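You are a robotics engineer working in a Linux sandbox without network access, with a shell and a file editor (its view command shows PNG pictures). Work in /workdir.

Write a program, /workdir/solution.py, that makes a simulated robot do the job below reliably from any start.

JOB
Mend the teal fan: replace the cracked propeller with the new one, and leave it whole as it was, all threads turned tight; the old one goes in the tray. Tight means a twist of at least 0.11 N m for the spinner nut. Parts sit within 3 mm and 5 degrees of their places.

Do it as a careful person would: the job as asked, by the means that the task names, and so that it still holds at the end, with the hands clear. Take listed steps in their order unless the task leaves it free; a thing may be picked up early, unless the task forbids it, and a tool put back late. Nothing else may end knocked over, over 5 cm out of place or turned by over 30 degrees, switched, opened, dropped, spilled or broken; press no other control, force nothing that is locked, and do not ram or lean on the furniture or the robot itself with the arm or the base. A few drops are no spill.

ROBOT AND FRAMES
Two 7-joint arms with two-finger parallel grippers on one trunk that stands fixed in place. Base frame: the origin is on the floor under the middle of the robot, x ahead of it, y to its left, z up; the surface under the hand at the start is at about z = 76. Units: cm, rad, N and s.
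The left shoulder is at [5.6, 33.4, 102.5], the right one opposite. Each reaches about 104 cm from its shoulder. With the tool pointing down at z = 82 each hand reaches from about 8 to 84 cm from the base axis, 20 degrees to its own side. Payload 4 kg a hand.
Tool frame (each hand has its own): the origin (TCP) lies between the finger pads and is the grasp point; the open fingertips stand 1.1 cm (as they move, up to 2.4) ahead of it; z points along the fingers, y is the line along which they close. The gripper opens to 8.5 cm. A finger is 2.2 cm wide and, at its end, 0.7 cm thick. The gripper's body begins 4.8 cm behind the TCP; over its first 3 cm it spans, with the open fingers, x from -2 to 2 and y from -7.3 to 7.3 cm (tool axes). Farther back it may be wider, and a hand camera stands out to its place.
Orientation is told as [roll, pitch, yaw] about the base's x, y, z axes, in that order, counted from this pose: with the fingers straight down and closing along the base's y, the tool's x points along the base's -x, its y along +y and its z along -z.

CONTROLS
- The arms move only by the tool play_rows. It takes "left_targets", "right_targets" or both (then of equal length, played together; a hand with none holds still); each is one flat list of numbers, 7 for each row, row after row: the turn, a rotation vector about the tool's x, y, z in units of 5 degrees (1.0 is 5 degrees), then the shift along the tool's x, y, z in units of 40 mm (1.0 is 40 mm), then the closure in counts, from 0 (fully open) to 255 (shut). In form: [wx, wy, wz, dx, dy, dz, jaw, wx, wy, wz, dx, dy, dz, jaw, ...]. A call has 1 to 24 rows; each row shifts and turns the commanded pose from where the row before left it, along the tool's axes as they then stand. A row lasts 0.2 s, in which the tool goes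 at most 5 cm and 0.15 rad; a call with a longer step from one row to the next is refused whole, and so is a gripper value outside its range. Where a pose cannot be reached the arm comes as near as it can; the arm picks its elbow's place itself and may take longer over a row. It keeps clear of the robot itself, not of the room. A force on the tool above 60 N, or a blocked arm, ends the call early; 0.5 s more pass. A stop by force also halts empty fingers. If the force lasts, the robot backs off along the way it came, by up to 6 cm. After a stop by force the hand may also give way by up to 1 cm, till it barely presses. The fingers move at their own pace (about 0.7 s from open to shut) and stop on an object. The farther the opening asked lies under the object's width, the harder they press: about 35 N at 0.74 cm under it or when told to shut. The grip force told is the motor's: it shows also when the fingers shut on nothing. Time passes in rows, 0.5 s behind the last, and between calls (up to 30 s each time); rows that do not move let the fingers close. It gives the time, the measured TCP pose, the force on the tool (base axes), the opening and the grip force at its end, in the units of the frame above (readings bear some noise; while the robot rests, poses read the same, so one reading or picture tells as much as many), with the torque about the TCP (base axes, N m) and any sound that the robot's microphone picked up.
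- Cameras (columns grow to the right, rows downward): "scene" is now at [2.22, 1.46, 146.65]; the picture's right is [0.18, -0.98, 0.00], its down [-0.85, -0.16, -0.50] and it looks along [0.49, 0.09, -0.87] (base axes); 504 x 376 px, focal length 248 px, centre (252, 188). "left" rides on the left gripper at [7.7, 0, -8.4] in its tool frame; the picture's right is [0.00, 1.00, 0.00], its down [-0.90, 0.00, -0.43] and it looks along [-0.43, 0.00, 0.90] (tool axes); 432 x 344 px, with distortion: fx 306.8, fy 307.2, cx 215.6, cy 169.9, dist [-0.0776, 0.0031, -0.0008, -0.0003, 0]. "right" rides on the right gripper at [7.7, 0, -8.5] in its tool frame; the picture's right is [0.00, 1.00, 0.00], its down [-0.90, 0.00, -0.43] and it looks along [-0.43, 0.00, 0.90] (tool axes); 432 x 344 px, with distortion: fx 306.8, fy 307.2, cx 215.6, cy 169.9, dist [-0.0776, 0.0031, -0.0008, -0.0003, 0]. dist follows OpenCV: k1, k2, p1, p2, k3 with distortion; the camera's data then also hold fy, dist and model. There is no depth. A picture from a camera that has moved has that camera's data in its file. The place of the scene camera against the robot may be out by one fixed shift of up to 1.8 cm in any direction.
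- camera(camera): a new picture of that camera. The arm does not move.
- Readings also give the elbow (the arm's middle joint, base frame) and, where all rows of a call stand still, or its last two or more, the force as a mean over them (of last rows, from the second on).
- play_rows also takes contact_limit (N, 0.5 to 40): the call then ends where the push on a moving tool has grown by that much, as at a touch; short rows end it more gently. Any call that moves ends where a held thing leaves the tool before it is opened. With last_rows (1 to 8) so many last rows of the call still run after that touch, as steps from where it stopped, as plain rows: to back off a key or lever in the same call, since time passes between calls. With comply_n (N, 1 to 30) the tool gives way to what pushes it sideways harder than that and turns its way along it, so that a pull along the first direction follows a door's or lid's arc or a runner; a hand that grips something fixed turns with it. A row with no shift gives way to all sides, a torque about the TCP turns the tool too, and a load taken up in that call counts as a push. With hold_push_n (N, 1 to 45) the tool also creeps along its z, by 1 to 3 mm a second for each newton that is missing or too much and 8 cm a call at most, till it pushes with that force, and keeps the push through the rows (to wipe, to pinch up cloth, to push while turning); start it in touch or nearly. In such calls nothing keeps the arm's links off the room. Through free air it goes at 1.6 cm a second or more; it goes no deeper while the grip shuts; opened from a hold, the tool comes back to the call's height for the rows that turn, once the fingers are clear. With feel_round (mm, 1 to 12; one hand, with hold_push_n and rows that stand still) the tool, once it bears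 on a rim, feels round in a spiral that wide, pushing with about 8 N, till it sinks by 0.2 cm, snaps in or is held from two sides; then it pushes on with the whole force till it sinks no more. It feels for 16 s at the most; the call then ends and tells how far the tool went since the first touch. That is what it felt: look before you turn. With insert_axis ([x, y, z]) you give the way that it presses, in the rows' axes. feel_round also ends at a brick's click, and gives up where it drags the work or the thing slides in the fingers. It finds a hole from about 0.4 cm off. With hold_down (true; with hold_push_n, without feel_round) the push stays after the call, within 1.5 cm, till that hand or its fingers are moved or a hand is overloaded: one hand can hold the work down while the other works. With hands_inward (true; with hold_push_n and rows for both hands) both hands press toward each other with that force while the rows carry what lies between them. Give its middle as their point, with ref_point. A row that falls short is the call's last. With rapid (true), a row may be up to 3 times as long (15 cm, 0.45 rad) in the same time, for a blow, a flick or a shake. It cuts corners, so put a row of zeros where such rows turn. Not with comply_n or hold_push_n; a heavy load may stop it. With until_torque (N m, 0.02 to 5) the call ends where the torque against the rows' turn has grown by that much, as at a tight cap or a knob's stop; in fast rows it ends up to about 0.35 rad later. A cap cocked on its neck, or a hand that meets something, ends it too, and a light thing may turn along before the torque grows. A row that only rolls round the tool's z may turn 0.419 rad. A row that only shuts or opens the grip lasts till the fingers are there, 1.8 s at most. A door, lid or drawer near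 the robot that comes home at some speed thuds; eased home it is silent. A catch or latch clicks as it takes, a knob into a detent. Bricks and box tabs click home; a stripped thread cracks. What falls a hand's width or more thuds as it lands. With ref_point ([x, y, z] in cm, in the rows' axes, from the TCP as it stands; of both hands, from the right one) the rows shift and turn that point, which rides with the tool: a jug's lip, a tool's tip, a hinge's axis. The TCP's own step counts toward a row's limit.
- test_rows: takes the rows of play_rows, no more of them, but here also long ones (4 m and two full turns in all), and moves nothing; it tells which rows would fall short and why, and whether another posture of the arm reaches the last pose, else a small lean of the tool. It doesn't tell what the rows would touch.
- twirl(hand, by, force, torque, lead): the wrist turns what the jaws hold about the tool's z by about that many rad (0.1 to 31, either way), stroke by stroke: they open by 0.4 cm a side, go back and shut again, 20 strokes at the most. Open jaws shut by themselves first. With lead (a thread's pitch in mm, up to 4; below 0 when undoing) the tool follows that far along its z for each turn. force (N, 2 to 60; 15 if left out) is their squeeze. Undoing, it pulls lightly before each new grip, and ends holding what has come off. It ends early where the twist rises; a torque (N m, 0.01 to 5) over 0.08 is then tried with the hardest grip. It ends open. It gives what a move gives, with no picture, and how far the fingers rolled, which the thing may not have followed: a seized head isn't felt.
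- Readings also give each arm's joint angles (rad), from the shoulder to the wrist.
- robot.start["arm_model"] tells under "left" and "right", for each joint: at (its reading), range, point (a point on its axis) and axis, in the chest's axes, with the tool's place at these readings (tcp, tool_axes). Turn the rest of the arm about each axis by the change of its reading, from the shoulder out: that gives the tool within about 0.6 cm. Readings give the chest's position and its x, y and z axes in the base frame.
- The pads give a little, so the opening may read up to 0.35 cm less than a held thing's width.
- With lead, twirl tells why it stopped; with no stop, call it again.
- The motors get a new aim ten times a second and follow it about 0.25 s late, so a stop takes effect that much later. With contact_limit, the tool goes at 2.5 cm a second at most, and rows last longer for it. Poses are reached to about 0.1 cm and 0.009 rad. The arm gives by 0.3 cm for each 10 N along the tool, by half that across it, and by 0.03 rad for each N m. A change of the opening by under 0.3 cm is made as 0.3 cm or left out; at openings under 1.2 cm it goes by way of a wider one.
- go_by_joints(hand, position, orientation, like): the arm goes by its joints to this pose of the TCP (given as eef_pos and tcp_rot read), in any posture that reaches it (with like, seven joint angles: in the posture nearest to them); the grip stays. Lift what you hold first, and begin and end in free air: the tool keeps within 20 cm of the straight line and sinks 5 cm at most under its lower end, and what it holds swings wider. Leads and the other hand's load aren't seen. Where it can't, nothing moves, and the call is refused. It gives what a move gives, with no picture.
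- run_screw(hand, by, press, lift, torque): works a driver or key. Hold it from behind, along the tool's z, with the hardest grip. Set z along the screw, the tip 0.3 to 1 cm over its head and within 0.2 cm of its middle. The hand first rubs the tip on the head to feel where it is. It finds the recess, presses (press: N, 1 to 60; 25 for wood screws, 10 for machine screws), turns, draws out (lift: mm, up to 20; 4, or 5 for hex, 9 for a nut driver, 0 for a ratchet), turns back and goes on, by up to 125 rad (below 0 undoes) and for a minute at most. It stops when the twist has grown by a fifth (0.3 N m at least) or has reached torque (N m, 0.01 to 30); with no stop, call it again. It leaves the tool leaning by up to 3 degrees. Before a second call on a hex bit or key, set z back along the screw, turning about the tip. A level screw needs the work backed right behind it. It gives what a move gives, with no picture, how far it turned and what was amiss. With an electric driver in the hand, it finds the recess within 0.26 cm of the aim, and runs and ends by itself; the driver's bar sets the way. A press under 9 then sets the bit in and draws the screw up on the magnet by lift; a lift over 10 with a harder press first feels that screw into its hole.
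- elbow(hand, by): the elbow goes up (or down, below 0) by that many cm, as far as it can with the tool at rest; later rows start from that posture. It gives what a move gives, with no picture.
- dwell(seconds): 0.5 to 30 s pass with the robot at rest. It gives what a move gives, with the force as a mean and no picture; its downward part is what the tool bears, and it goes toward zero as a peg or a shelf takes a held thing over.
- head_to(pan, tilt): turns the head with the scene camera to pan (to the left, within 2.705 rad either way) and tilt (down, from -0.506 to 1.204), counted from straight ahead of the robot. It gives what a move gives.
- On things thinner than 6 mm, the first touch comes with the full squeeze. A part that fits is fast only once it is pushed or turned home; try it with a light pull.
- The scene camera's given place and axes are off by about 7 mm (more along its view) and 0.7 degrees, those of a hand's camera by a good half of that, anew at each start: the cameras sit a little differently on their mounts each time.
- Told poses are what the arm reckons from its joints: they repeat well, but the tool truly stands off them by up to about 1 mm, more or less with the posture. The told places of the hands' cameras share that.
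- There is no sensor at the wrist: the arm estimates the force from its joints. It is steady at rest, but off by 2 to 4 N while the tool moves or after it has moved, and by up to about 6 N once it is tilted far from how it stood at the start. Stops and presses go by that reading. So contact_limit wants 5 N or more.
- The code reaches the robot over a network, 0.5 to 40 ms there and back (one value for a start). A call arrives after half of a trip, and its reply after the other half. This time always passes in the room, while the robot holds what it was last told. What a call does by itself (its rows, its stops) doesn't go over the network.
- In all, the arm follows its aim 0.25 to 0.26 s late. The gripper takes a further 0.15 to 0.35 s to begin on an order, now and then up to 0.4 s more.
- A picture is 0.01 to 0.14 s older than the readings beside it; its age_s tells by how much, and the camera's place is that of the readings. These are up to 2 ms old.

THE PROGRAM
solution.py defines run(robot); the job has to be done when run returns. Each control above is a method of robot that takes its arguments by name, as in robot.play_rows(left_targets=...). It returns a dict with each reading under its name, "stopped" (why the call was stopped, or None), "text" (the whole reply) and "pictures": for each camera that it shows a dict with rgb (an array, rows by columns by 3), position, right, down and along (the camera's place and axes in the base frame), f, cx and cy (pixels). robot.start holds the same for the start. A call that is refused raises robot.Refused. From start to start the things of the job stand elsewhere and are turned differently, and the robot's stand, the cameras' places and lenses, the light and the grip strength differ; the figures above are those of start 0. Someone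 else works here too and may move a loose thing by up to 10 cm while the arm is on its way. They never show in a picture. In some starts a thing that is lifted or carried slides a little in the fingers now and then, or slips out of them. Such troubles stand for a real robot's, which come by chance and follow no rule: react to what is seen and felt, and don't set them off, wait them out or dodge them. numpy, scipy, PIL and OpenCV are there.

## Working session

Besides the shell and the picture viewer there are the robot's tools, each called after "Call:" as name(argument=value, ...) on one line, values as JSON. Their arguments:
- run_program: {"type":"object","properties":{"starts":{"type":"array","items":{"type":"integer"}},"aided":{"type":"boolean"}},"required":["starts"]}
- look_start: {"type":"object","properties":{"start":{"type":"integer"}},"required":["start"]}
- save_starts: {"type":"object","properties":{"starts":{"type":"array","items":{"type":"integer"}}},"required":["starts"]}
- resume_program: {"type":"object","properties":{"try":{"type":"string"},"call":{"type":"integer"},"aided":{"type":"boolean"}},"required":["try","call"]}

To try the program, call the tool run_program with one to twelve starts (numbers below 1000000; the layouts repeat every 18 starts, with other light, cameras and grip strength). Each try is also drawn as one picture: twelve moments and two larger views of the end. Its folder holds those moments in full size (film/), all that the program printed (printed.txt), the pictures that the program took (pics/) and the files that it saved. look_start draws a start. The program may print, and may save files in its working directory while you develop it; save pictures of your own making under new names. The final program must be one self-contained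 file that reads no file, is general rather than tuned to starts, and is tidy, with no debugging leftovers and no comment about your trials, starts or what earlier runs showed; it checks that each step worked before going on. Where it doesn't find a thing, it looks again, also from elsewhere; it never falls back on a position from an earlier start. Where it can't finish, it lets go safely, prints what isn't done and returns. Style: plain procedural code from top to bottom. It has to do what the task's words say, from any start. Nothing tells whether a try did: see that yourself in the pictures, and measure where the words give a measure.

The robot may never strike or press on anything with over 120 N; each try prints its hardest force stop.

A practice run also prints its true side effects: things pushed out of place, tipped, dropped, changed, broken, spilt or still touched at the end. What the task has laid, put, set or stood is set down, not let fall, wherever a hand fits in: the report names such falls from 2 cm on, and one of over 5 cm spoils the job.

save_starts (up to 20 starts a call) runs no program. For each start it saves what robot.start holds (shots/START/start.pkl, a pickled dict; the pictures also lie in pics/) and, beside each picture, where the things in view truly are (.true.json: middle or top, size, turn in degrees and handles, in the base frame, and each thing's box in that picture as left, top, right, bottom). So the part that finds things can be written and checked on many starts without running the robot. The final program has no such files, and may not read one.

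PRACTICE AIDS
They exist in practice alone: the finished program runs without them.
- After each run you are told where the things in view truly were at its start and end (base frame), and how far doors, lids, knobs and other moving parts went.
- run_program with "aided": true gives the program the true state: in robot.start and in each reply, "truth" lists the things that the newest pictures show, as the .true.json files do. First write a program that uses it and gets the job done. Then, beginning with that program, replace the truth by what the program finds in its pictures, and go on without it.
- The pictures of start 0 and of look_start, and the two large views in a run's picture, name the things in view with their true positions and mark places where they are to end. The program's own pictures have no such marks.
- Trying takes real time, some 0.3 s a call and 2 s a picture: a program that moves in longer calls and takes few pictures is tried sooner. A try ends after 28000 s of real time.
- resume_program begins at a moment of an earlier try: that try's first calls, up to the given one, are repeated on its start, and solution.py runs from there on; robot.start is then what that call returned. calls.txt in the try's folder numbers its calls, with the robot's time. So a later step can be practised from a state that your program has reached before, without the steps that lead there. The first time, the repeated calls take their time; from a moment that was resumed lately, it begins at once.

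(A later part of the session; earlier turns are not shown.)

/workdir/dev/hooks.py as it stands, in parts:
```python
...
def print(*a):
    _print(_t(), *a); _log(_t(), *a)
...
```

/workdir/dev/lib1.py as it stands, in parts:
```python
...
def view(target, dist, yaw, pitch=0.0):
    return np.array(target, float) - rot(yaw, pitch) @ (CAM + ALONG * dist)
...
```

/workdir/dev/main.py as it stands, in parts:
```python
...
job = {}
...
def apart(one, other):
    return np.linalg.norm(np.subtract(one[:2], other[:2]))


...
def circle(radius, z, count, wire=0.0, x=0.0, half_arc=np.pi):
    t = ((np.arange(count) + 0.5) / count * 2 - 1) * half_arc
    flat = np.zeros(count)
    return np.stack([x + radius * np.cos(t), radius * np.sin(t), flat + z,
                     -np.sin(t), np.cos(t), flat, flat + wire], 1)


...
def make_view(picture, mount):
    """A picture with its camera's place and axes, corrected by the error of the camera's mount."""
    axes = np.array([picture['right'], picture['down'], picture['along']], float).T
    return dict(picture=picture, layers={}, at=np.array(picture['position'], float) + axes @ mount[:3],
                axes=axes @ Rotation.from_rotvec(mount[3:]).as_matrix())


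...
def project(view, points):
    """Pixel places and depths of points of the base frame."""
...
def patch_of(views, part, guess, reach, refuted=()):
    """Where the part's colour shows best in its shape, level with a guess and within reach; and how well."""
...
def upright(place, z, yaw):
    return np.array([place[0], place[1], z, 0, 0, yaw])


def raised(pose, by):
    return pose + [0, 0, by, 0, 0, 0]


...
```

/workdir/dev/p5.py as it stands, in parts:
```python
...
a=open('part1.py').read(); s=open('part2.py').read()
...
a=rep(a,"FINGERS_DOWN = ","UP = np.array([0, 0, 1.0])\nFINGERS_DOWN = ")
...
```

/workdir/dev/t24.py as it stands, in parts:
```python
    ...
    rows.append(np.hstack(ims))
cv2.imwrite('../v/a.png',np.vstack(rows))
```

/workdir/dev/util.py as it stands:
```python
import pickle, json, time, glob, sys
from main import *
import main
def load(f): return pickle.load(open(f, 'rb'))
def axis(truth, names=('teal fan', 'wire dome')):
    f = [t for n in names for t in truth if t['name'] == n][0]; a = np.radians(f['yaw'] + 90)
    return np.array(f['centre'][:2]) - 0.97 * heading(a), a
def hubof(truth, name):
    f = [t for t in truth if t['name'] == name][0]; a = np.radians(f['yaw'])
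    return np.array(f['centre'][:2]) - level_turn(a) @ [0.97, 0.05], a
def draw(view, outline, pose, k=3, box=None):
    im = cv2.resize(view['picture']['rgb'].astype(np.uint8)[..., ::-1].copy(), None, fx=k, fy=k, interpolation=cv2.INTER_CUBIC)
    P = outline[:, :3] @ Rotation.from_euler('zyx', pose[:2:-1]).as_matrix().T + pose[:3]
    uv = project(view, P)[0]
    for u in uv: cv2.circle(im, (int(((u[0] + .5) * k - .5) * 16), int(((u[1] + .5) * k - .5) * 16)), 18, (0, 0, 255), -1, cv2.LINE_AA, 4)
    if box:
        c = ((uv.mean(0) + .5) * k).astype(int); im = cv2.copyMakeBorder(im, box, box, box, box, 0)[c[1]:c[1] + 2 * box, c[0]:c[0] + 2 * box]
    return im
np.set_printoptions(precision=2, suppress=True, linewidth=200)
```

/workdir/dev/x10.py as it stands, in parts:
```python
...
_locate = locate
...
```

Call:
run_program(starts=[57,58,59,60,61,62,63,64], aided=true)

```text
start 57: the program ran to its end; ended at 1336 s after 428 calls; force stops 0; side effects: none; picture: runs/033_start57/film.png
truly, at the start (base frame, cm): teal fan middle [40.7, -15.8, 84.8], turned -83.0 degrees; new propeller middle [34.9, -46.8, 77.5], turned -146.0 degrees; wire dome middle [40.7, -15.8, 94.5], turned -83.0 degrees; spinner nut middle [39.8, -15.9, 93.4], turned -83.0 degrees; push-on clip middle [52.4, -14.3, 93.3], turned -83.0 degrees; push-on clip middle [32.1, -5.8, 93.3], turned -83.0 degrees; push-on clip middle [34.9, -27.6, 93.3], turned -83.0 degrees; cracked propeller middle [39.9, -16.8, 90.7], turned -83.0 degrees; tray top [31.2, 19.6, 76.4], turned -89.0 degrees; tray middle [31.2, 19.6, 77.7], turned -89.0 degrees; test block lid middle [52.2, 25.0, 79.0], turned to -0.0 degrees (shut 0.0, open 100.0); quick-connect test block middle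 [53.0, 25.0, 78.1], turned -90.0 degrees
truly, at the end (base frame, cm): teal fan middle [40.7, -15.8, 84.8], turned -83.0 degrees; new propeller middle [38.9, -15.6, 90.7], turned 156.0 degrees; wire dome middle [40.8, -15.7, 94.5], turned -83.0 degrees; push-on clip middle [52.4, -14.3, 93.3], turned -128.0 degrees; push-on clip middle [32.1, -5.8, 93.3], turned -84.0 degrees; push-on clip middle [34.9, -27.6, 93.3], turned -79.0 degrees; cracked propeller middle [31.4, 18.7, 77.9], turned -83.0 degrees; tray top [31.2, 19.6, 76.4], turned -89.0 degrees; new white capacitor middle [48.1, 48.7, 76.9], turned -70.0 degrees; new black capacitor middle [55.3, 51.9, 76.9], turned -20.0 degrees; test block lid middle [52.2, 25.0, 79.0], turned to -0.0 degrees (shut 0.0, open 100.0); capacitor meter middle [58.0, 60.0, 78.3], turned -90.0 degrees; red motor lead middle [70.5, -49.7, 83.2]; quick-connect test block middle [53.0, 25.0, 78.1], turned -90.0 degrees; taped splice middle [66.4, -60.7, 76.5], turned -90.0 degrees; fan head middle [76.9, -50.4, 86.1], turned to 0.1 degrees (shut 0.0, open 35.0)
truly, parts that move: test block lid turns from 0 (shut) to 100 (open) degrees: -0 at the start, -0 to -0 on the way, -0 at the end; fan head turns from 0 (shut) to 35 (open) degrees: 0.1 at the start, 0.1 to 0.1 on the way, 0.1 at the end; fan rotor turns from 0 (shut) to 360 (open) degrees: -0 at the start, -0 to -0 on the way, -0 at the end
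[588s #169] FORCED spinner nut r 10 [([7.6, -18.3, 1.1], 0)]
[588s #169] Setback: the spinner nut has slipped out of the fingers
[1336s #428] The fan is mended.

start 58: the program ran to its end; ended at 1071 s after 364 calls; force stops 0; side effects: sf cracked was dropped, not set down; picture: runs/033_start58/film.png
truly, at the start (base frame, cm): teal fan middle [46.5, 3.1, 84.8], turned -94.0 degrees; new propeller middle [40.3, -25.2, 77.5], turned -133.0 degrees; wire dome middle [46.5, 3.1, 94.5], turned -94.0 degrees; spinner nut middle [45.5, 3.2, 93.4], turned -94.0 degrees; push-on clip middle [58.2, 2.2, 93.3], turned -94.0 degrees; push-on clip middle [40.0, 14.6, 93.3], turned -94.0 degrees; push-on clip middle [38.4, -7.3, 93.3], turned -94.0 degrees; cracked propeller middle [45.5, 2.2, 90.7], turned -94.0 degrees; tray top [37.1, 30.4, 76.4], turned -95.0 degrees
truly, at the end (base frame, cm): teal fan middle [46.5, 3.1, 84.8], turned -94.0 degrees; new propeller middle [40.4, -25.2, 77.5], turned -133.0 degrees; wire dome middle [39.5, -81.9, 78.7], turned -147.0 degrees; spinner nut middle [55.9, -16.7, 77.1], turned -70.0 degrees; push-on clip middle [58.0, -23.7, 76.9], turned 61.0 degrees; push-on clip middle [55.4, -29.2, 76.9], turned -97.0 degrees; push-on clip middle [30.0, -14.8, 76.9], turned -49.0 degrees; cracked propeller middle [36.3, 32.7, 77.9], turned 130.0 degrees; tray top [37.1, 30.5, 76.4], turned -95.0 degrees; test block lid middle [57.3, 40.0, 79.0], turned to -0.0 degrees (shut 0.0, open 100.0); quick-connect test block middle [58.0, 40.0, 78.1], turned -90.0 degrees; tray middle [37.1, 30.5, 77.7], turned -95.0 degrees; new white capacitor middle [53.1, 63.7, 76.9], turned -70.0 degrees; red motor lead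 middle [75.5, -34.7, 83.2]; new black capacitor middle [60.3, 66.9, 76.9], turned -20.0 degrees; taped splice middle [71.4, -45.7, 76.5], turned -90.0 degrees
truly, parts that move: test block lid turns from 0 (shut) to 100 (open) degrees: -0 at the start, -0 to -0 on the way, -0 at the end; fan head turns from 0 (shut) to 35 (open) degrees: 0.1 at the start, 0.1 to 0.1 on the way, 0.1 at the end; fan rotor turns from 0 (shut) to 360 (open) degrees: -0 at the start, -0 to -0 on the way, -0 at the end
[281s #125] FORCED dome r 38 [([-2.2, -37.8, 4.2], 8)]
[281s #125] Setback: the dome has slipped out of the fingers
[701s #214] FORCED cracked propeller r 13 [([-7.9, 28.4, 1.9], 180)]
[701s #214] Setback: the cracked propeller has slipped out of the fingers
[794s #250] Setback: the fingers can't get at the cracked propeller
[839s #269] Setback: the fingers met something on their way down to the cracked propeller
[886s #288] Setback: the fingers met something on their way down to the cracked propeller
[967s #321] Setback: the fingers can't get at the cracked propeller
[1014s #340] Setback: the fingers met something on their way down to the cracked propeller
[1060s #359] Setback: the fingers met something on their way down to the cracked propeller
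[1071s #364] Not done: lay the cracked propeller in the tray; fit the new propeller; tighten the spinner nut; put the dome back; click on the far clip; click on the right clip; click on the left clip; check the closed fan

start 59: the program ran to its end; ended at 1749 s after 656 calls; force stops 0; side effects: none; picture: runs/033_start59/film.png
truly, at the start (base frame, cm): teal fan middle [47.7, -7.7, 84.8], turned -74.0 degrees; new propeller middle [47.5, -39.1, 77.5], turned 40.0 degrees; wire dome middle [47.7, -7.7, 94.5], turned -74.0 degrees; spinner nut middle [46.8, -8.0, 93.4], turned -74.0 degrees; push-on clip middle [59.1, -4.6, 93.3], turned -74.0 degrees; push-on clip middle [37.7, 0.9, 93.3], turned -74.0 degrees; push-on clip middle [43.7, -20.3, 93.3], turned -74.0 degrees; cracked propeller middle [47.1, -8.9, 90.7], turned -74.0 degrees; tray top [41.1, 22.2, 76.4], turned -91.0 degrees; tray middle [41.1, 22.2, 77.7], turned -91.0 degrees
truly, at the end (base frame, cm): teal fan middle [47.8, -7.8, 84.8], turned -74.0 degrees; new propeller middle [47.6, -7.4, 90.7], turned 47.0 degrees; wire dome middle [43.9, -77.2, 78.7], turned -74.0 degrees; spinner nut middle [41.0, -12.9, 89.7], turned -61.0 degrees; push-on clip middle [61.5, -38.6, 76.9], turned -75.0 degrees; push-on clip middle [37.0, -28.4, 76.9], turned -30.0 degrees; cracked propeller middle [41.6, 21.3, 77.9], turned -78.0 degrees; tray top [41.1, 22.2, 76.4], turned -91.0 degrees; new white capacitor middle [58.1, 53.7, 76.9], turned -70.0 degrees; test block lid middle [62.3, 30.0, 79.0], turned to -0.0 degrees (shut 0.0, open 100.0); tray middle [41.1, 22.2, 77.7], turned -91.0 degrees; quick-connect test block middle [63.0, 30.0, 78.1], turned -90.0 degrees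; new black capacitor middle [65.3, 56.9, 76.9], turned -20.0 degrees
truly, parts that move: test block lid turns from 0 (shut) to 100 (open) degrees: -0 at the start, -0 to -0 on the way, -0 at the end; fan head turns from 0 (shut) to 35 (open) degrees: 0.1 at the start, 0.1 to 0.1 on the way, 0.1 at the end; fan rotor turns from 0 (shut) to 360 (open) degrees: -0 at the start, -0 to -0 on the way, -0 at the end; fan tilt joint turns from 0 (shut) to 25 (open) degrees: -0 at the start, -0 to -0 on the way, -0 at the end
[577s #162] FORCED spinner nut r 3 [([-6.6, -4.6, 14.3], 130)]
[577s #162] Setback: the spinner nut has slipped out of the fingers
[647s #194] Setback: the fingers can't get at the spinner nut
[746s #236] Setback: the fingers can't get at the spinner nut
[844s #277] Setback: the fingers can't get at the spinner nut
[903s #305] Setback: the fingers can't get at the spinner nut
[1007s #358] FORCED new propeller r 3 [([0.6, -3.3, 15.0], 15)]
[1007s #358] Setback: the new propeller has slipped out of the fingers
[1435s #534] Setback: the spinner nut isn't to be found
[1735s #653] Setback: the spinner nut isn't to be found
[1735s #653] Setback: dev: given up
[1735s #653] Setback: dev: given up
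[1735s #653] Setback: dev: given up
[1735s #653] Setback: dev: given up
[1749s #656] Not done: tighten the spinner nut; put the dome back; click on the far clip; click on the right clip; click on the left clip; check the closed fan

start 60: the program ran to its end; ended at 1639 s after 566 calls; force stops 0; side effects: none; picture: runs/033_start60/film.png
truly, at the start (base frame, cm): teal fan middle [37.1, -16.5, 84.8], turned -83.0 degrees; new propeller middle [40.0, -47.3, 77.5], turned 139.0 degrees; wire dome middle [37.1, -16.5, 94.5], turned -83.0 degrees; push-on clip middle [48.8, -15.1, 93.3], turned -83.0 degrees; push-on clip middle [28.6, -6.5, 93.3], turned -83.0 degrees; push-on clip middle [31.2, -28.3, 93.3], turned -83.0 degrees; cracked propeller middle [36.3, -17.6, 90.7], turned -83.0 degrees; tray top [32.3, 11.0, 76.4], turned -84.0 degrees; teal fan leaflet middle [70.9, -11.0, 89.3], turned -93.0 degrees; test block lid middle [52.2, 20.0, 79.0], turned to -0.0 degrees (shut 0.0, open 100.0); quick-connect test block middle [53.0, 20.0, 78.1], turned -90.0 degrees; tray middle [32.3, 11.0, 77.7], turned -84.0 degrees
truly, at the end (base frame, cm): teal fan middle [37.1, -16.6, 84.8], turned -83.0 degrees; new propeller middle [36.2, -17.6, 90.7], turned -85.0 degrees; wire dome middle [37.1, -16.6, 94.5], turned -83.0 degrees; push-on clip middle [48.8, -15.2, 93.3], turned -83.0 degrees; push-on clip middle [28.6, -6.5, 93.3], turned -84.0 degrees; push-on clip middle [31.1, -28.3, 93.3], turned -83.0 degrees; cracked propeller middle [32.5, 10.0, 77.9], turned -82.0 degrees; tray top [32.3, 11.0, 76.4], turned -84.0 degrees; new white capacitor middle [48.1, 43.7, 76.9], turned -70.0 degrees; new black capacitor middle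 [55.3, 46.9, 76.9], turned -20.0 degrees; capacitor meter middle [58.0, 55.0, 78.3], turned -90.0 degrees; red motor lead middle [70.5, -54.7, 83.2]; test block lid middle [52.2, 20.0, 79.0], turned to -0.0 degrees (shut 0.0, open 100.0); fan head middle [76.9, -55.4, 86.1], turned to 0.1 degrees (shut 0.0, open 35.0); taped splice middle [66.4, -65.7, 76.5], turned -90.0 degrees; quick-connect test block middle [53.0, 20.0, 78.1], turned -90.0 degrees
truly, parts that move: test block lid turns from 0 (shut) to 100 (open) degrees: -0 at the start, -0 to -0 on the way, -0 at the end; fan head turns from 0 (shut) to 35 (open) degrees: 0.1 at the start, 0.1 to 0.1 on the way, 0.1 at the end; fan rotor turns from 0 (shut) to 360 (open) degrees: -0 at the start, -0 to -0 on the way, -0 at the end
[596s #171] FORCED spinner nut r 6 [([6.0, -2.0, 14.2], 87)]
[596s #171] Setback: the spinner nut has slipped out of the fingers
[1007s #355] FORCED new propeller r 25 [([2.3, -21.5, 1.5], 0)]
[1007s #355] Setback: the new propeller has slipped out of the fingers
[1639s #566] The fan is mended.

start 61: the program ran to its end; ended at 1824 s after 661 calls; force stops 0; side effects: sf clip is still touched; picture: runs/033_start61/film.png
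truly, at the start (base frame, cm): teal fan middle [34.6, -21.4, 84.8], turned -96.0 degrees; new propeller middle [40.6, -51.3, 77.5], turned 1.0 degrees; wire dome middle [34.6, -21.4, 94.5], turned -96.0 degrees; push-on clip middle [46.3, -22.6, 93.3], turned -96.0 degrees; push-on clip middle [28.4, -9.7, 93.3], turned -96.0 degrees; push-on clip middle [26.2, -31.6, 93.3], turned -96.0 degrees; cracked propeller middle [33.5, -22.3, 90.7], turned -96.0 degrees; tray top [32.5, 9.3, 76.4], turned -90.0 degrees; teal fan leaflet middle [71.3, -8.5, 89.3], turned -92.0 degrees; tray middle [32.5, 9.3, 77.7], turned -90.0 degrees; red motor lead middle [70.5, -54.7, 83.2]; test block lid middle [52.2, 20.0, 79.0], turned to -0.0 degrees (shut 0.0, open 100.0); quick-connect test block middle [53.0, 20.0, 78.1], turned -90.0 degrees
truly, at the end (base frame, cm): teal fan middle [34.6, -21.4, 84.8], turned -96.0 degrees; new propeller middle [34.5, -20.9, 90.7], turned 25.0 degrees; wire dome middle [34.6, -21.3, 94.5], turned -96.0 degrees; push-on clip middle [46.3, -22.6, 93.3], turned -92.0 degrees; push-on clip middle [26.3, -31.7, 93.3], turned -95.0 degrees; cracked propeller middle [32.5, 8.3, 77.9], turned -95.0 degrees; tray top [32.5, 9.3, 76.4], turned -90.0 degrees; new white capacitor middle [48.1, 43.7, 76.9], turned -70.0 degrees; new black capacitor middle [55.3, 46.9, 76.9], turned -20.0 degrees; capacitor meter middle [58.0, 55.0, 78.3], turned -90.0 degrees; red motor lead middle [70.5, -54.7, 83.2]; insulating tape middle [47.0, 65.0, 76.9], turned -90.0 degrees; taped splice middle [66.4, -65.7, 76.5], turned -90.0 degrees; test block lid middle [52.2, 20.0, 79.0], turned to -0.0 degrees (shut 0.0, open 100.0); fan head middle [77.0, -55.4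, 86.1], turned to 0.1 degrees (shut 0.0, open 35.0); quick-connect test block middle [53.0, 20.0, 78.1], turned -90.0 degrees
truly, parts that move: test block lid turns from 0 (shut) to 100 (open) degrees: -0 at the start, -0 to -0 on the way, -0 at the end; fan head turns from 0 (shut) to 35 (open) degrees: 0.1 at the start, 0.1 to 0.1 on the way, 0.1 at the end; fan rotor turns from 0 (shut) to 360 (open) degrees: -0 at the start, -0 to -0 on the way, -0 at the end; lower loop-side guard clip turns from 0 (shut) to 80 (open) degrees: 80 at the start, 80 to 80 on the way, 80 at the end
[250s #110] FORCED left clip r 9 [([-23.8, -18.7, -1.1], 82), ([-8.0, -35.0, 0.9], 0)]
[250s #110] Setback: the left clip has slipped out of the fingers
[440s #196] Setback: the left clip isn't to be found
[638s #288] Setback: the left clip isn't to be found
[638s #288] Setback: dev: given up
[638s #288] Setback: dev: given up
[638s #288] Setback: dev: given up
[638s #288] Setback: dev: given up
[669s #303] FORCED dome r 48 [([1.9, -51.5, 2.7], 0)]
[669s #303] Setback: the dome has slipped out of the fingers
[972s #343] FORCED spinner nut r 21 [([15.5, -17.8, 1.1], 0)]
[972s #343] Setback: the spinner nut has slipped out of the fingers
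[1480s #496] FORCED far clip r 28 [([25.2, -6.7, 0.9], 82), ([-8.0, -35.0, 0.9], 0)]
[1480s #496] Setback: the far clip has slipped out of the fingers
[1797s #650] Setback: dev: given up
[1797s #650] Setback: dev: given up
[1797s #650] Setback: dev: given up
[1797s #650] Setback: dev: given up
[1824s #661] Not done: click on the left clip

start 62: the program ran to its end; ended at 1059 s after 372 calls; force stops 0; side effects: none; picture: runs/033_start62/film.png
truly, at the start (base frame, cm): teal fan middle [40.6, -0.7, 84.8], turned -98.0 degrees; new propeller middle [40.5, -31.7, 77.5], turned -122.0 degrees; wire dome middle [40.6, -0.7, 94.5], turned -98.0 degrees; spinner nut middle [39.7, -0.5, 93.4], turned -98.0 degrees; push-on clip middle [52.3, -2.2, 93.3], turned -98.0 degrees; push-on clip middle [34.8, 11.2, 93.3], turned -98.0 degrees; push-on clip middle [31.9, -10.6, 93.3], turned -98.0 degrees; cracked propeller middle [39.6, -1.5, 90.7], turned -98.0 degrees; tray top [37.0, 31.4, 76.4], turned -84.0 degrees
truly, at the end (base frame, cm): teal fan middle [40.6, -0.6, 84.8], turned -97.0 degrees; new propeller middle [40.1, -34.1, 77.9], turned -178.0 degrees; wire dome middle [40.3, -50.2, 78.7], turned -97.0 degrees; spinner nut middle [51.2, -19.8, 77.1], turned -70.0 degrees; push-on clip middle [58.5, -21.9, 76.9], turned 37.0 degrees; push-on clip middle [55.5, -34.1, 76.9], turned -97.0 degrees; push-on clip middle [55.6, -27.6, 76.9], turned -97.0 degrees; cracked propeller middle [37.0, 30.1, 77.9], turned -109.0 degrees; tray top [37.2, 31.3, 76.4], turned -84.0 degrees; test block lid middle [57.3, 40.0, 79.0], turned to -0.0 degrees (shut 0.0, open 100.0); quick-connect test block middle [58.0, 40.0, 78.1], turned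 -90.0 degrees; tray middle [37.2, 31.3, 77.7], turned -84.0 degrees; new white capacitor middle [53.1, 63.7, 76.9], turned -70.0 degrees; red motor lead middle [75.5, -34.7, 83.2]; new black capacitor middle [60.3, 66.9, 76.9], turned -20.0 degrees; taped splice middle [71.4, -45.7, 76.5], turned -90.0 degrees
truly, parts that move: test block lid turns from 0 (shut) to 100 (open) degrees: -0 at the start, -0 to -0 on the way, -0 at the end; fan head turns from 0 (shut) to 35 (open) degrees: 0.1 at the start, 0.1 to 0.1 on the way, 0.1 at the end; fan rotor turns from 0 (shut) to 360 (open) degrees: -0 at the start, -0 to -0 on the way, -0 at the end
[287s #131] FORCED dome r 51 [([0.7, -49.7, 2.7], 0)]
[287s #131] Setback: the dome has slipped out of the fingers
[652s #199] FORCED cracked propeller r 27 [([-2.9, 25.7, 3.2], 14)]
[652s #199] Setback: the cracked propeller has slipped out of the fingers
[732s #230] Setback: the fingers can't get at the cracked propeller
[885s #297] Setback: the fingers met something on their way down to the new propeller
[937s #321] Setback: the fingers met something on their way down to the new propeller
[995s #345] Setback: the fingers met something on their way down to the new propeller
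[1052s #369] Setback: the fingers met something on their way down to the new propeller
[1059s #372] Not done: fit the new propeller; tighten the spinner nut; put the dome back; click on the far clip; click on the right clip; click on the left clip; check the closed fan

start 63: the program ran to its end; ended at 1207 s after 366 calls; force stops 0; side effects: none; picture: runs/033_start63/film.png
truly, at the start (base frame, cm): teal fan middle [47.7, -13.6, 84.8], turned -74.0 degrees; new propeller middle [46.6, -42.8, 77.5], turned -177.0 degrees; wire dome middle [47.7, -13.6, 94.5], turned -74.0 degrees; spinner nut middle [46.8, -13.8, 93.4], turned -74.0 degrees; push-on clip middle [59.0, -10.3, 93.3], turned -74.0 degrees; push-on clip middle [37.7, -5.0, 93.3], turned -74.0 degrees; push-on clip middle [43.7, -26.2, 93.3], turned -74.0 degrees; cracked propeller middle [47.1, -14.8, 90.7], turned -74.0 degrees; tray top [42.1, 17.1, 76.4], turned -93.0 degrees; tray middle [42.1, 17.1, 77.7], turned -93.0 degrees; test block lid middle [62.2, 25.0, 79.0], turned to -0.0 degrees (shut 0.0, open 100.0); quick-connect test block middle [63.0, 25.0, 78.1], turned -90.0 degrees; teal fan leaflet middle [81.0, 1.2, 89.3], turned -90.0 degrees
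truly, at the end (base frame, cm): teal fan middle [47.7, -13.6, 84.8], turned -74.0 degrees; new propeller middle [45.9, -13.6, 90.7], turned 164.0 degrees; wire dome middle [47.8, -13.7, 94.5], turned -74.0 degrees; push-on clip middle [59.0, -10.4, 93.3], turned -74.0 degrees; push-on clip middle [37.7, -5.1, 93.3], turned -75.0 degrees; push-on clip middle [43.8, -26.2, 93.3], turned -74.0 degrees; cracked propeller middle [42.6, 16.2, 77.9], turned -74.0 degrees; tray top [42.1, 17.1, 76.4], turned -93.0 degrees; new white capacitor middle [58.1, 48.7, 76.9], turned -70.0 degrees; new black capacitor middle [65.3, 51.9, 76.9], turned -20.0 degrees; test block lid middle [62.2, 25.0, 79.0], turned to -0.0 degrees (shut 0.0, open 100.0); capacitor meter middle [68.0, 60.0, 78.3], turned -90.0 degrees; quick-connect test block middle [63.0, 25.0, 78.1], turned -90.0 degrees; insulating tape middle [57.0, 70.0, 76.9], turned -90.0 degrees; tray middle [42.1, 17.1, 77.7], turned -93.0 degrees
truly, parts that move: test block lid turns from 0 (shut) to 100 (open) degrees: -0 at the start, -0 to -0 on the way, -0 at the end; fan head turns from 0 (shut) to 35 (open) degrees: 0.1 at the start, 0.1 to 0.1 on the way, 0.1 at the end; fan rotor turns from 0 (shut) to 360 (open) degrees: -0 at the start, -0 to -0 on the way, -0 at the end
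[1207s #366] The fan is mended.

start 64: the program ran to its end; ended at 1401 s after 468 calls; force stops 0; side effects: none; picture: runs/033_start64/film.png
truly, at the start (base frame, cm): teal fan middle [35.8, -13.1, 84.8], turned -111.0 degrees; new propeller middle [39.7, -49.9, 77.5], turned 28.0 degrees; wire dome middle [35.8, -13.2, 94.5], turned -111.0 degrees; spinner nut middle [35.0, -12.8, 93.4], turned -111.0 degrees; push-on clip middle [46.8, -17.3, 93.3], turned -111.0 degrees; push-on clip middle [32.9, -0.3, 93.3], turned -111.0 degrees; push-on clip middle [25.1, -20.8, 93.3], turned -111.0 degrees; cracked propeller middle [34.6, -13.7, 90.7], turned -111.0 degrees; tray top [32.8, 17.8, 76.4], turned -93.0 degrees; tray middle [32.8, 17.8, 77.7], turned -93.0 degrees; test block lid middle [52.2, 25.0, 79.0], turned to -0.0 degrees (shut 0.0, open 100.0)
truly, at the end (base frame, cm): teal fan middle [35.7, -13.2, 84.8], turned -112.0 degrees; new propeller middle [35.8, -12.7, 90.7], turned 10.0 degrees; wire dome middle [35.6, -13.1, 94.5], turned -112.0 degrees; push-on clip middle [46.6, -17.5, 93.3], turned 81.0 degrees; push-on clip middle [33.0, -0.2, 93.3], turned -112.0 degrees; push-on clip middle [24.8, -20.7, 93.3], turned -112.0 degrees; cracked propeller middle [32.1, 17.2, 77.9], turned -159.0 degrees; tray top [32.8, 17.8, 76.4], turned -93.0 degrees; new white capacitor middle [48.1, 48.7, 76.9], turned -70.0 degrees; new black capacitor middle [55.3, 51.9, 76.9], turned -20.0 degrees; test block lid middle [52.2, 25.0, 79.0], turned to -0.0 degrees (shut 0.0, open 100.0); red motor lead middle [70.5, -49.7, 83.2]; capacitor meter middle [58.0, 60.0, 78.3], turned -90.0 degrees; quick-connect test block middle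 [53.0, 25.0, 78.1], turned -90.0 degrees; fan head middle [76.9, -50.4, 86.1], turned to 0.1 degrees (shut 0.0, open 35.0); taped splice middle [66.4, -60.7, 76.5], turned -90.0 degrees
truly, parts that move: test block lid turns from 0 (shut) to 100 (open) degrees: -0 at the start, -0 to -0 on the way, -0 at the end; fan head turns from 0 (shut) to 35 (open) degrees: 0.1 at the start, 0.1 to 0.1 on the way, 0.1 at the end; fan rotor turns from 0 (shut) to 360 (open) degrees: -0 at the start, -0 to -0 on the way, -0 at the end
[647s #195] FORCED cracked propeller r 6 [([0.2, 4.4, 17.6], 10)]
[647s #195] Setback: the cracked propeller has slipped out of the fingers
[1176s #356] FORCED far clip r 20 [([7.3, -17.8, 0.9], 0), ([18.1, -22.5, 0.9], 0), ([13.2, -26.0, 0.9], 0)]
[1176s #356] Setback: the far clip has slipped out of the fingers
[1401s #468] The fan is mended.
```

```bash
cd /workdir/runs; echo == 58; grep -A26 "FORCED cracked" 033_start58/log.txt | grep -v "free_place\|find_tray" | cut -c1-200; echo == 62;  grep -A48 "FORCED cracked" 033_start62/log.txt | grep -v "free_place\|find_tray" | cut -c1-200;  echo == 59;  grep -A16 "FORCED spinner" 033_start59/log.txt | grep -v "free_place\|find_tray" | cut -c1-200
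```

```text
== 58
[701s #214] FORCED cracked propeller r 13 [([-7.9, 28.4, 1.9], 180)]
[701s #214] Setback: the cracked propeller has slipped out of the fingers
    [728s #225] locate cracked propeller 059_left_locate [38.05 30.9  77.5 ] tri 0.81 true [37.7, 31.6, 77.9] tilt 180
    [794s #250] fetch RAISED 059_left_locate score 0.6
[794s #250] Setback: the fingers can't get at the cracked propeller
    [809s #258] locate cracked propeller 062_left_locate [38.65 31.9  76.  ] tri 0.78 true [38.3, 32.8, 77.9] tilt 180
    [822s #261] pin_down cracked propeller 063_left_look_closely score 0.78 pose [38.71 32.13 76.  ] err [-0.17  0.11 -0.4 ] yawerr 1.0 tilt 180
    [822s #261] look_closely cracked propeller 063_left_look_closely (array([38.71, 32.13, 76.  ,  0.  ,  0.  ,  0.09]), 'upright') true [38.3, 32.8, 77.9] tilt 180
    [834s #267] pin_down cracked propeller 065_left_reach_for score 0.78 pose [38.71 32.16 76.  ] err [-0.17  0.14 -0.4 ] yawerr 1.0 tilt 180
    [839s #269] play_rows left [38.92, 32.17, 80.92] [-0.01, 0.003, 2.396] w 5.08 F [-0.7, 0.6, 6.3] stopped in row 10 (left hand): touch 
[839s #269] Setback: the fingers met something on their way down to the cracked propeller
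    [855s #277] locate cracked propeller 068_left_locate [38.91 31.56 76.  ] tri 0.82 true [38.3, 32.5, 77.9] tilt 180
    [869s #280] pin_down cracked propeller 069_left_look_closely score 0.79 pose [38.69 31.83 76.  ] err [-0.23  0.08 -0.4 ] yawerr -2.0 tilt 180
    [869s #280] look_closely cracked propeller 069_left_look_closely (array([38.69, 31.83, 76.  ,  0.  ,  0.  ,  0.09]), 'upright') true [38.3, 32.5, 77.9] tilt 180
    [881s #286] pin_down cracked propeller 071_left_reach_for score 0.78 pose [38.68 31.82 76.  ] err [-0.25  0.07 -0.4 ] yawerr -2.0 tilt 180
    [886s #288] play_rows left [38.87, 31.69, 80.93] [-0.011, 0.005, 2.396] w 5.08 F [0.0, 2.0, 6.7] stopped in row 10 (left hand): touch 
[886s #288] Setback: the fingers met something on their way down to the cracked propeller
    [902s #296] locate cracked propeller 074_left_locate [38.48 31.22 77.5 ] tri 0.84 true [37.9, 31.8, 77.9] tilt 180
    [967s #321] fetch RAISED 074_left_locate score 0.78
[967s #321] Setback: the fingers can't get at the cracked propeller
    [982s #329] locate cracked propeller 077_left_locate [37.08 32.62 76.  ] tri 0.84 true [36.7, 33.4, 77.9] tilt 180
    [996s #332] pin_down cracked propeller 078_left_look_closely score 0.79 pose [37.18 32.73 76.  ] err [-0.17  0.05 -0.4 ] yawerr -1.0 tilt 180
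    [996s #332] look_closely cracked propeller 078_left_look_closely (array([37.18, 32.73, 76.  ,  0.  ,  0.  ,  0.14]), 'upright') true [36.7, 33.4, 77.9] tilt 180
    [1008s #338] pin_down cracked propeller 080_left_reach_for score 0.78 pose [37.18 32.72 76.  ] err [-0.17  0.04 -0.4 ] yawerr -1.0 tilt 180
== 62
[652s #199] FORCED cracked propeller r 27 [([-2.9, 25.7, 3.2], 14)]
[652s #199] Setback: the cracked propeller has slipped out of the fingers
    [665s #205] locate cracked propeller 054_left_locate [36.91 25.49 78.4 ] tri 0.75 true [36.8, 25.1, 79.2] tilt 14
    [732s #230] fetch RAISED 054_left_locate score 0.59
[732s #230] Setback: the fingers can't get at the cracked propeller
    [747s #238] locate cracked propeller 057_left_locate [39.11 24.89 77.8 ] tri 0.73 true [39.3, 24.3, 79.2] tilt 14
    [782s #249] play_rows left [37.01, 31.17, 80.77] [-0.009, -0.005, 1.503] w 3.67 F [-1.4, 0.5, 1.8] stopped in row 10 (left hand): touch 
    [784s #251] fetch cracked propeller [37.01 31.27 76.62]
    [800s #258] locate cracked propeller 060_left_locate [37.21 31.87 76.  ] tri 0.74 true [36.8, 30.9, 77.9] tilt 0
    [813s #261] pin_down cracked propeller 061_left_look_closely score 0.78 pose [37.05 31.85 76.  ] err [-0.02  0.01 -0.4 ] yawerr 0.0 tilt 0
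    [813s #261] look_closely cracked propeller 061_left_look_closely (array([37.05, 31.85, 76.  ,  0.  ,  0.  ,  0.19]), 'upright') true [36.8, 30.9, 77.9] tilt 0
    [824s #267] pin_down cracked propeller 063_left_reach_for score 0.77 pose [37.08 31.86 76.  ] err [ 0.01  0.03 -0.4 ] yawerr 0.0 tilt 0
    [832s #271] look_in_hand 064_left_look_in_hand score 0.5 good True in hand [-0.1  -0.05  4.39] pose [37.07 32.   76.  ] err [-0.1   0.17 -0.2 ] yawerr 0.0 tilt 1
    [840s #274] play_rows left [37.28, 31.11, 80.39] [-0.009, 0.002, 2.398] w 3.8 F [-1.5, 0.4, 2.1] stopped in row 17 (left hand): touch 
    [842s #277] pin_down cracked propeller 065_left_set_down score 0.76 pose [37.35 31.   76.4 ] err [ 0.08 -0.03  0.  ] yawerr 3.0 tilt 0
[853s #281] STEP put_on ['new propeller']
    [865s #288] measure_fan right 068_right_measure_fan score 0.69 fan [39.63 -0.47] -7.17 err [-0.01  0.01] -0.2 tilt 0
    [877s #293] pin_down new propeller 069_right_reach_for score 0.75 pose [ 40.74 -34.22  76.  ] err [-0.32  0.25  2.2 ] yawerr -3.0 tilt 163
    [880s #295] pin_down new propeller 070_right_reach_for score 0.75 pose [ 40.77 -34.21  76.  ] err [-0.29  0.26  2.2 ] yawerr -3.0 tilt 163
    [885s #297] play_rows right [40.85, -34.23, 81.37] [0.007, 0.005, -2.402] w 6.05 F [0.5, -1.0, 1.3] stopped in row 9 (right hand): touch 
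[885s #297] Setback: the fingers met something on their way down to the new propeller
    [899s #304] locate new propeller 073_right_locate [ 40.57 -34.41  76.  ] tri 0.7 true [40.1, -34.5, 78.0] tilt 164
    [907s #306] pin_down new propeller 074_right_look_closely score 0.76 pose [ 40.82 -34.1   76.  ] err [-0.25  0.28  2.2 ] yawerr -2.0 tilt 164
    [907s #306] look_closely new propeller 074_right_look_closely (array([ 40.82, -34.1 ,  76.  ,   0.  ,   0.  ,   1.08]), 'upright') true [40.1, -34.5, 78.0] tilt 164
    [924s #314] measure_fan right 076_right_measure_fan score 0.69 fan [39.61 -0.46] -7.16 err [-0.02  0.02] -0.2 tilt 0
    [932s #319] pin_down new propeller 077_right_reach_for score 0.75 pose [ 40.77 -34.12  76.  ] err [-0.29  0.26  2.2 ] yawerr -2.0 tilt 164
    [937s #321] play_rows right [40.76, -34.17, 81.33] [0.0, 0.002, -2.4] w 6.05 F [0.1, -0.8, 2.2] stopped in row 9 (right hand): touch 
[937s #321] Setback: the fingers met something on their way down to the new propeller
    [952s #328] locate new propeller 080_right_locate [ 40.57 -34.32  76.  ] tri 0.71 true [40.1, -34.4, 77.9] tilt 164
    [962s #330] pin_down new propeller 081_right_look_closely score 0.76 pose [ 40.82 -33.9   76.  ] err [-0.24  0.4   2.1 ] yawerr -1.0 tilt 164
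    [962s #330] look_closely new propeller 081_right_look_closely (array([ 40.82, -33.9 ,  76.  ,   0.  ,   0.  ,   1.08]), 'upright') true [40.1, -34.4, 77.9] tilt 164
    [981s #338] measure_fan right 083_right_measure_fan score 0.69 fan [39.62 -0.49] -7.18 err [-0.01 -0.01] -0.2 tilt 0
    [989s #343] pin_down new propeller 084_right_reach_for score 0.75 pose [ 40.82 -33.95  76.  ] err [-0.25  0.35  2.1 ] yawerr -1.0 tilt 164
    [995s #345] play_rows right [40.89, -33.93, 81.33] [0.005, 0.0, -2.4] w 6.05 F [0.8, -1.1, 2.6] stopped in row 9 (right hand): touch 
[995s #345] Setback: the fingers met something on their way down to the new propeller
    [1009s #352] locate new propeller 087_right_locate [ 41.02 -34.15  76.  ] tri 0.72 true [40.1, -34.3, 77.9] tilt 164
    [1019s #354] pin_down new propeller 088_right_look_closely score 0.76 pose [ 40.85 -33.88  76.  ] err [-0.21  0.32  2.1 ] yawerr -3.0 tilt 164
    [1019s #354] look_closely new propeller 088_right_look_closely (array([ 40.85, -33.88,  76.  ,   0.  ,   0.  ,   1.05]), 'upright') true [40.1, -34.3, 77.9] tilt 164
    [1038s #362] measure_fan right 090_right_measure_fan score 0.69 fan [39.61 -0.48] -7.17 err [-0.02  0.  ] -0.2 tilt 0
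    [1047s #367] pin_down new propeller 091_right_reach_for score 0.74 pose [ 40.85 -33.92  76.  ] err [-0.21  0.28  2.1 ] yawerr -3.0 tilt 164
    [1052s #369] play_rows right [40.98, -34.01, 81.3] [0.011, -0.002, -2.398] w 6.05 F [-0.9, 0.4, 1.8] stopped in row 9 (right hand): touch 
[1052s #369] Setback: the fingers met something on their way down to the new propeller
[1052s #369] STEP recover []
[1054s #370] STEP withdraw []
[1059s #372] Not done: fit the new propeller; tighten the spinner nut; put the dome back; click on the far clip; click on the right clip; click on the left clip; check the closed fan
== 59
[577s #162] FORCED spinner nut r 3 [([-6.6, -4.6, 14.3], 130)]
[577s #162] Setback: the spinner nut has slipped out of the fingers
    [607s #174] locate spinner nut 046_right_locate [ 43.45 -11.18  87.9 ] tri 0.52 true [40.2, -12.8, 90.3] tilt 130
    [620s #179] play_rows right [43.42, -11.08, 92.93] [-0.002, -0.003, -2.416] w 5.0 F [-1.9, -0.2, 0.4] stopped in row 9 (right hand): touch 
    [632s #185] play_rows right [43.49, -11.23, 94.11] [0.003, 0.0, -0.848] w 5.6 F [0.5, 0.4, 1.9] stopped in row 6 (right hand): touch 
    [643s #191] play_rows right [43.46, -11.14, 92.84] [-0.003, 0.0, -1.637] w 5.6 F [-1.8, 0.1, 0.8] stopped in row 9 (right hand): touch 
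    [647s #194] fetch RAISED 046_right_locate score 0.7
[647s #194] Setback: the fingers can't get at the spinner nut
    [694s #213] locate spinner nut 053_right_locate [ 44.05 -13.78  93.9 ] tri 0.58 true [41.0, -12.9, 89.7] tilt 176
    [746s #236] fetch RAISED 053_right_locate score 0.7
[746s #236] Setback: the fingers can't get at the spinner nut
    [792s #254] locate spinner nut 060_right_locate [ 44.25 -13.78  93.9 ] tri 0.6 true [41.0, -12.9, 89.7] tilt 176
    [844s #277] fetch RAISED 060_right_locate score 0.7
[844s #277] Setback: the fingers can't get at the spinner nut
    [862s #285] locate spinner nut 063_right_locate [ 43.45 -11.18  87.9 ] tri 0.53 true [41.0, -12.9, 89.7] tilt 176
    [876s #290] play_rows right [43.39, -11.14, 92.97] [0.002, 0.002, -2.419] w 4.97 F [0.5, -0.1, 2.0] stopped in row 9 (right hand): touch 
    [888s #296] play_rows right [43.5, -11.21, 94.15] [0.005, -0.003, -0.853] w 5.56 F [0.2, -1.1, 0.6] stopped in row 6 (right hand): touch 
```

```bash
cd /workdir/dev; grep -h "locate spinner" ../runs/03[03]_*/log.txt | cut -c1-150; cat > t27.py <<'E'
from util import *
d='../runs/033_start59/'
F=sorted(glob.glob(d+'*_locate.pkl')); ims=[]
sel=[f for f in F if int(f.split('/')[-1][:3]) in (42,43,44,45,46,47,51,52,53)]
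late=[f for f in F if int(f.split('/')[-1][:3])>85][:3]
for f in sel+late:
    D=load(f); v=make_view(D['pic'],D['mount']); im=D['pic']['rgb'][...,::-1].astype(np.uint8).copy()
    t=[t for t in D['truth'] if t['name']=='spinner nut']
    if t: u=project(v,np.array(t[0]['centre']))[0]; cv2.circle(im,(int(u[0]),int(u[1])),30,(0,0,255),1)
    cv2.putText(im,f.split('/')[-1][:3],(5,20),0,.7,(0,255,0),2); ims.append(cv2.resize(im,None,fx=.75,fy=.75,interpolation=cv2.INTER_AREA))
while len(ims)%4: ims.append(ims[0]*0)
cv2.imwrite('../v/a.png',np.vstack([np.hstack(ims[i:i+4]) for i in range(0,len(ims),4)]))
E
python3 t27.py
```

```text
    [794s #271] locate spinner nut 072_right_locate [ 47.96 -30.12  77.2 ] tri 0.87 true [47.9, -30.0, 77.1] tilt 180
    [845s #289] locate spinner nut 075_right_locate [ 33.4  -58.34  77.2 ] tri 0.88 true [33.5, -58.2, 77.1] tilt 180
    [912s #318] locate spinner nut 080_right_locate [ 32.72 -59.69  76.6 ] tri 0.84 true [32.7, -59.7, 77.7] tilt 90
    [979s #347] locate spinner nut 085_right_locate [ 32.12 -59.46  76.6 ] tri 0.88 true [32.2, -59.4, 77.1] tilt 0
    [1050s #376] locate spinner nut 090_right_locate [ 28.92 -66.26  76.6 ] tri 0.88 true [28.9, -66.1, 77.1] tilt 0
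    [664s #199] locate spinner nut 053_right_locate [ 47.29 -34.54  76.  ] tri 0.92 true [47.4, -34.3, 77.1] tilt 0
    [711s #219] locate spinner nut 056_right_locate [ 42.83 -60.1   76.  ] tri 0.9 true [42.9, -59.9, 77.1] tilt 0
    [607s #174] locate spinner nut 046_right_locate [ 43.45 -11.18  87.9 ] tri 0.52 true [40.2, -12.8, 90.3] tilt 130
    [694s #213] locate spinner nut 053_right_locate [ 44.05 -13.78  93.9 ] tri 0.58 true [41.0, -12.9, 89.7] tilt 176
    [792s #254] locate spinner nut 060_right_locate [ 44.25 -13.78  93.9 ] tri 0.6 true [41.0, -12.9, 89.7] tilt 176
    [862s #285] locate spinner nut 063_right_locate [ 43.45 -11.18  87.9 ] tri 0.53 true [41.0, -12.9, 89.7] tilt 176
    [612s #178] locate spinner nut 044_right_locate [ 41.92 -18.69  88.2 ] tri 0.73 true [42.1, -18.7, 90.2] tilt 87
    [673s #204] locate spinner nut 047_right_locate [ 23.93 -60.71  76.  ] tri 0.82 true [24.2, -60.7, 77.7] tilt 90
    [750s #236] locate spinner nut 052_right_locate [ 22.79 -61.63  76.  ] tri 0.9 true [22.8, -61.5, 77.1] tilt 180
    [818s #267] locate spinner nut 057_right_locate [ 22.47 -61.18  76.  ] tri 0.83 true [22.4, -61.3, 77.7] tilt 90
    [890s #298] locate spinner nut 062_right_locate [ 22.28 -62.04  76.  ] tri 0.92 true [22.4, -61.9, 77.1] tilt 0
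    [986s #350] locate spinner nut 108_right_locate [ 49.15 -39.31  76.  ] tri 0.9 true [49.1, -39.2, 77.1] tilt 0
```

View /workdir/v/a.png

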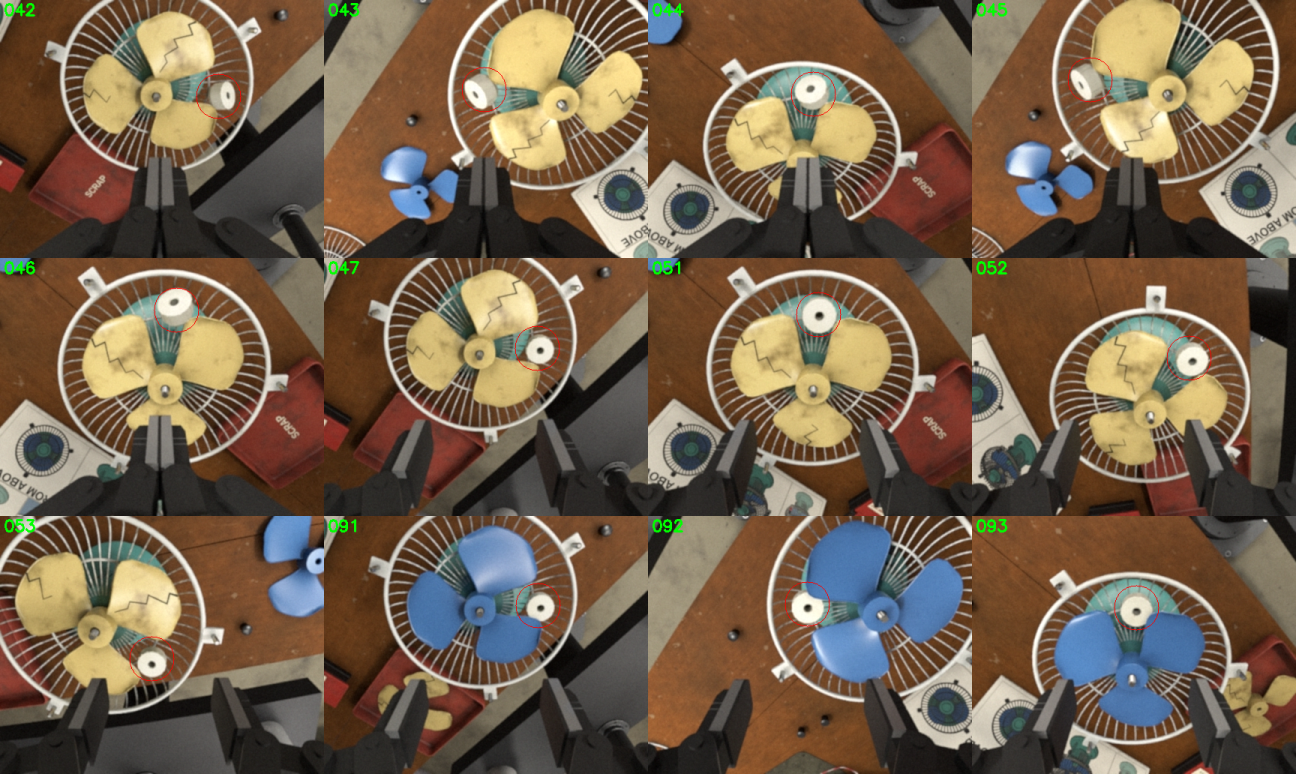

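```bash
cd /workdir/dev; cat > t28.py <<'E'
from util import *
import main
_bl=main.blurred
def opened(k):
    def b(view, blur):
        rgb=np.asarray(view['picture']['rgb'],np.float32)
        if k: rgb=cv2.morphologyEx(rgb,cv2.MORPH_OPEN,cv2.getStructuringElement(cv2.MORPH_ELLIPSE,(k,k)))
        return cv2.GaussianBlur(rgb,(0,0),blur)
    return b
def V(f):
    D=load(f); v=make_view(D['pic'],D['mount']); v['fingers']=D['fingers']; return D,v
def G(d,n): return V(glob.glob(f'../runs/{d}/{n:03d}_*.pkl')[0])
cases=[('033_start59',[42]),('033_start59',[43,44]),('033_start59',[45,46]),('033_start59',[47]),('033_start59',[52,53]),('033_start59',[91]),('033_start59',[92,93]),('033_start60',[43,44]),('033_start60',[46,47]),('030_start48',[71,72])]
part=dict(kind='nut',colour='pale')
for d,ns in cases:
    DV=[G(d,n) for n in ns]; D=DV[-1][0]; views=[v for _,v in DV]; job.update(fan=D['fan'],parts=[])
    t=np.array([t for t in D['truth'] if t['name']=='spinner nut'][0]['centre']); on=t[2]>85
    line_=f'{d} {ns} '
    for k in (0,5,7,9):
        main.blurred=opened(k)
        g=upright(t,90 if on else 76,0); Z=np.arange(-3 if on else 0,4.6,.6) if len(ns)>1 else [0]
        p,s=max((patch_of(views,part,raised(g,z),2.5) for z in Z),key=lambda x:x[1])
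        f=max(patch_of(views,part,raised(upright(D['fan'] if on else t,g[2],0),z),14,[p])[1] for z in Z)
        line_+=f' | k{k} true {s:.2f} ({apart(p,t):.1f} {p[2]-t[2]:.1f}) false {f:.2f}'
    print(line_)
E
python3 t28.py
```

```text
033_start59 [42]  | k0 true 0.80 (0.7 -0.3) false 0.74 | k5 true 0.84 (0.7 -0.3) false 0.74 | k7 true 0.86 (0.7 -0.3) false 0.73 | k9 true 0.87 (0.7 -0.3) false 0.76
033_start59 [43, 44]  | k0 true 0.50 (2.7 -2.1) false 0.44 | k5 true 0.48 (2.7 -1.5) false 0.47 | k7 true 0.50 (0.3 -0.9) false 0.49 | k9 true 0.52 (0.3 -0.9) false 0.49
033_start59 [45, 46]  | k0 true 0.62 (0.3 -1.5) false 0.57 | k5 true 0.65 (0.3 -1.5) false 0.57 | k7 true 0.67 (0.3 -1.5) false 0.57 | k9 true 0.67 (0.3 -0.9) false 0.59
033_start59 [47]  | k0 true 0.67 (0.5 0.3) false 0.65 | k5 true 0.71 (0.5 0.3) false 0.65 | k7 true 0.71 (0.5 0.3) false 0.63 | k9 true 0.71 (0.5 0.3) false 0.62
033_start59 [52, 53]  | k0 true 0.64 (2.4 2.7) false 0.57 | k5 true 0.65 (0.1 -0.9) false 0.61 | k7 true 0.66 (0.1 -0.9) false 0.59 | k9 true 0.67 (0.1 -0.9) false 0.61
033_start59 [91]  | k0 true 0.67 (0.6 0.3) false 0.53 | k5 true 0.69 (0.6 0.3) false 0.55 | k7 true 0.69 (0.6 0.3) false 0.55 | k9 true 0.69 (0.6 0.3) false 0.58
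033_start59 [92, 93]  | k0 true 0.47 (2.7 -2.1) false 0.53 | k5 true 0.49 (0.3 -0.9) false 0.56 | k7 true 0.51 (0.3 -0.9) false 0.56 | k9 true 0.52 (0.3 -0.9) false 0.58
033_start60 [43, 44]  | k0 true 0.73 (0.3 -2.6) false 0.50 | k5 true 0.77 (0.3 -2.6) false 0.48 | k7 true 0.78 (0.3 -2.6) false 0.48 | k9 true 0.78 (0.1 -2.0) false 0.47
033_start60 [46, 47]  | k0 true 0.82 (0.3 -1.7) false 0.42 | k5 true 0.82 (0.3 -1.7) false 0.40 | k7 true 0.83 (0.3 -1.7) false 0.40 | k9 true 0.82 (0.3 -1.7) false 0.37
030_start48 [71, 72]  | k0 true 0.87 (0.1 -0.5) false 0.29 | k5 true 0.87 (0.1 -0.5) false 0.28 | k7 true 0.87 (0.1 -0.5) false 0.28 | k9 true 0.87 (0.1 -0.5) false 0.29
```

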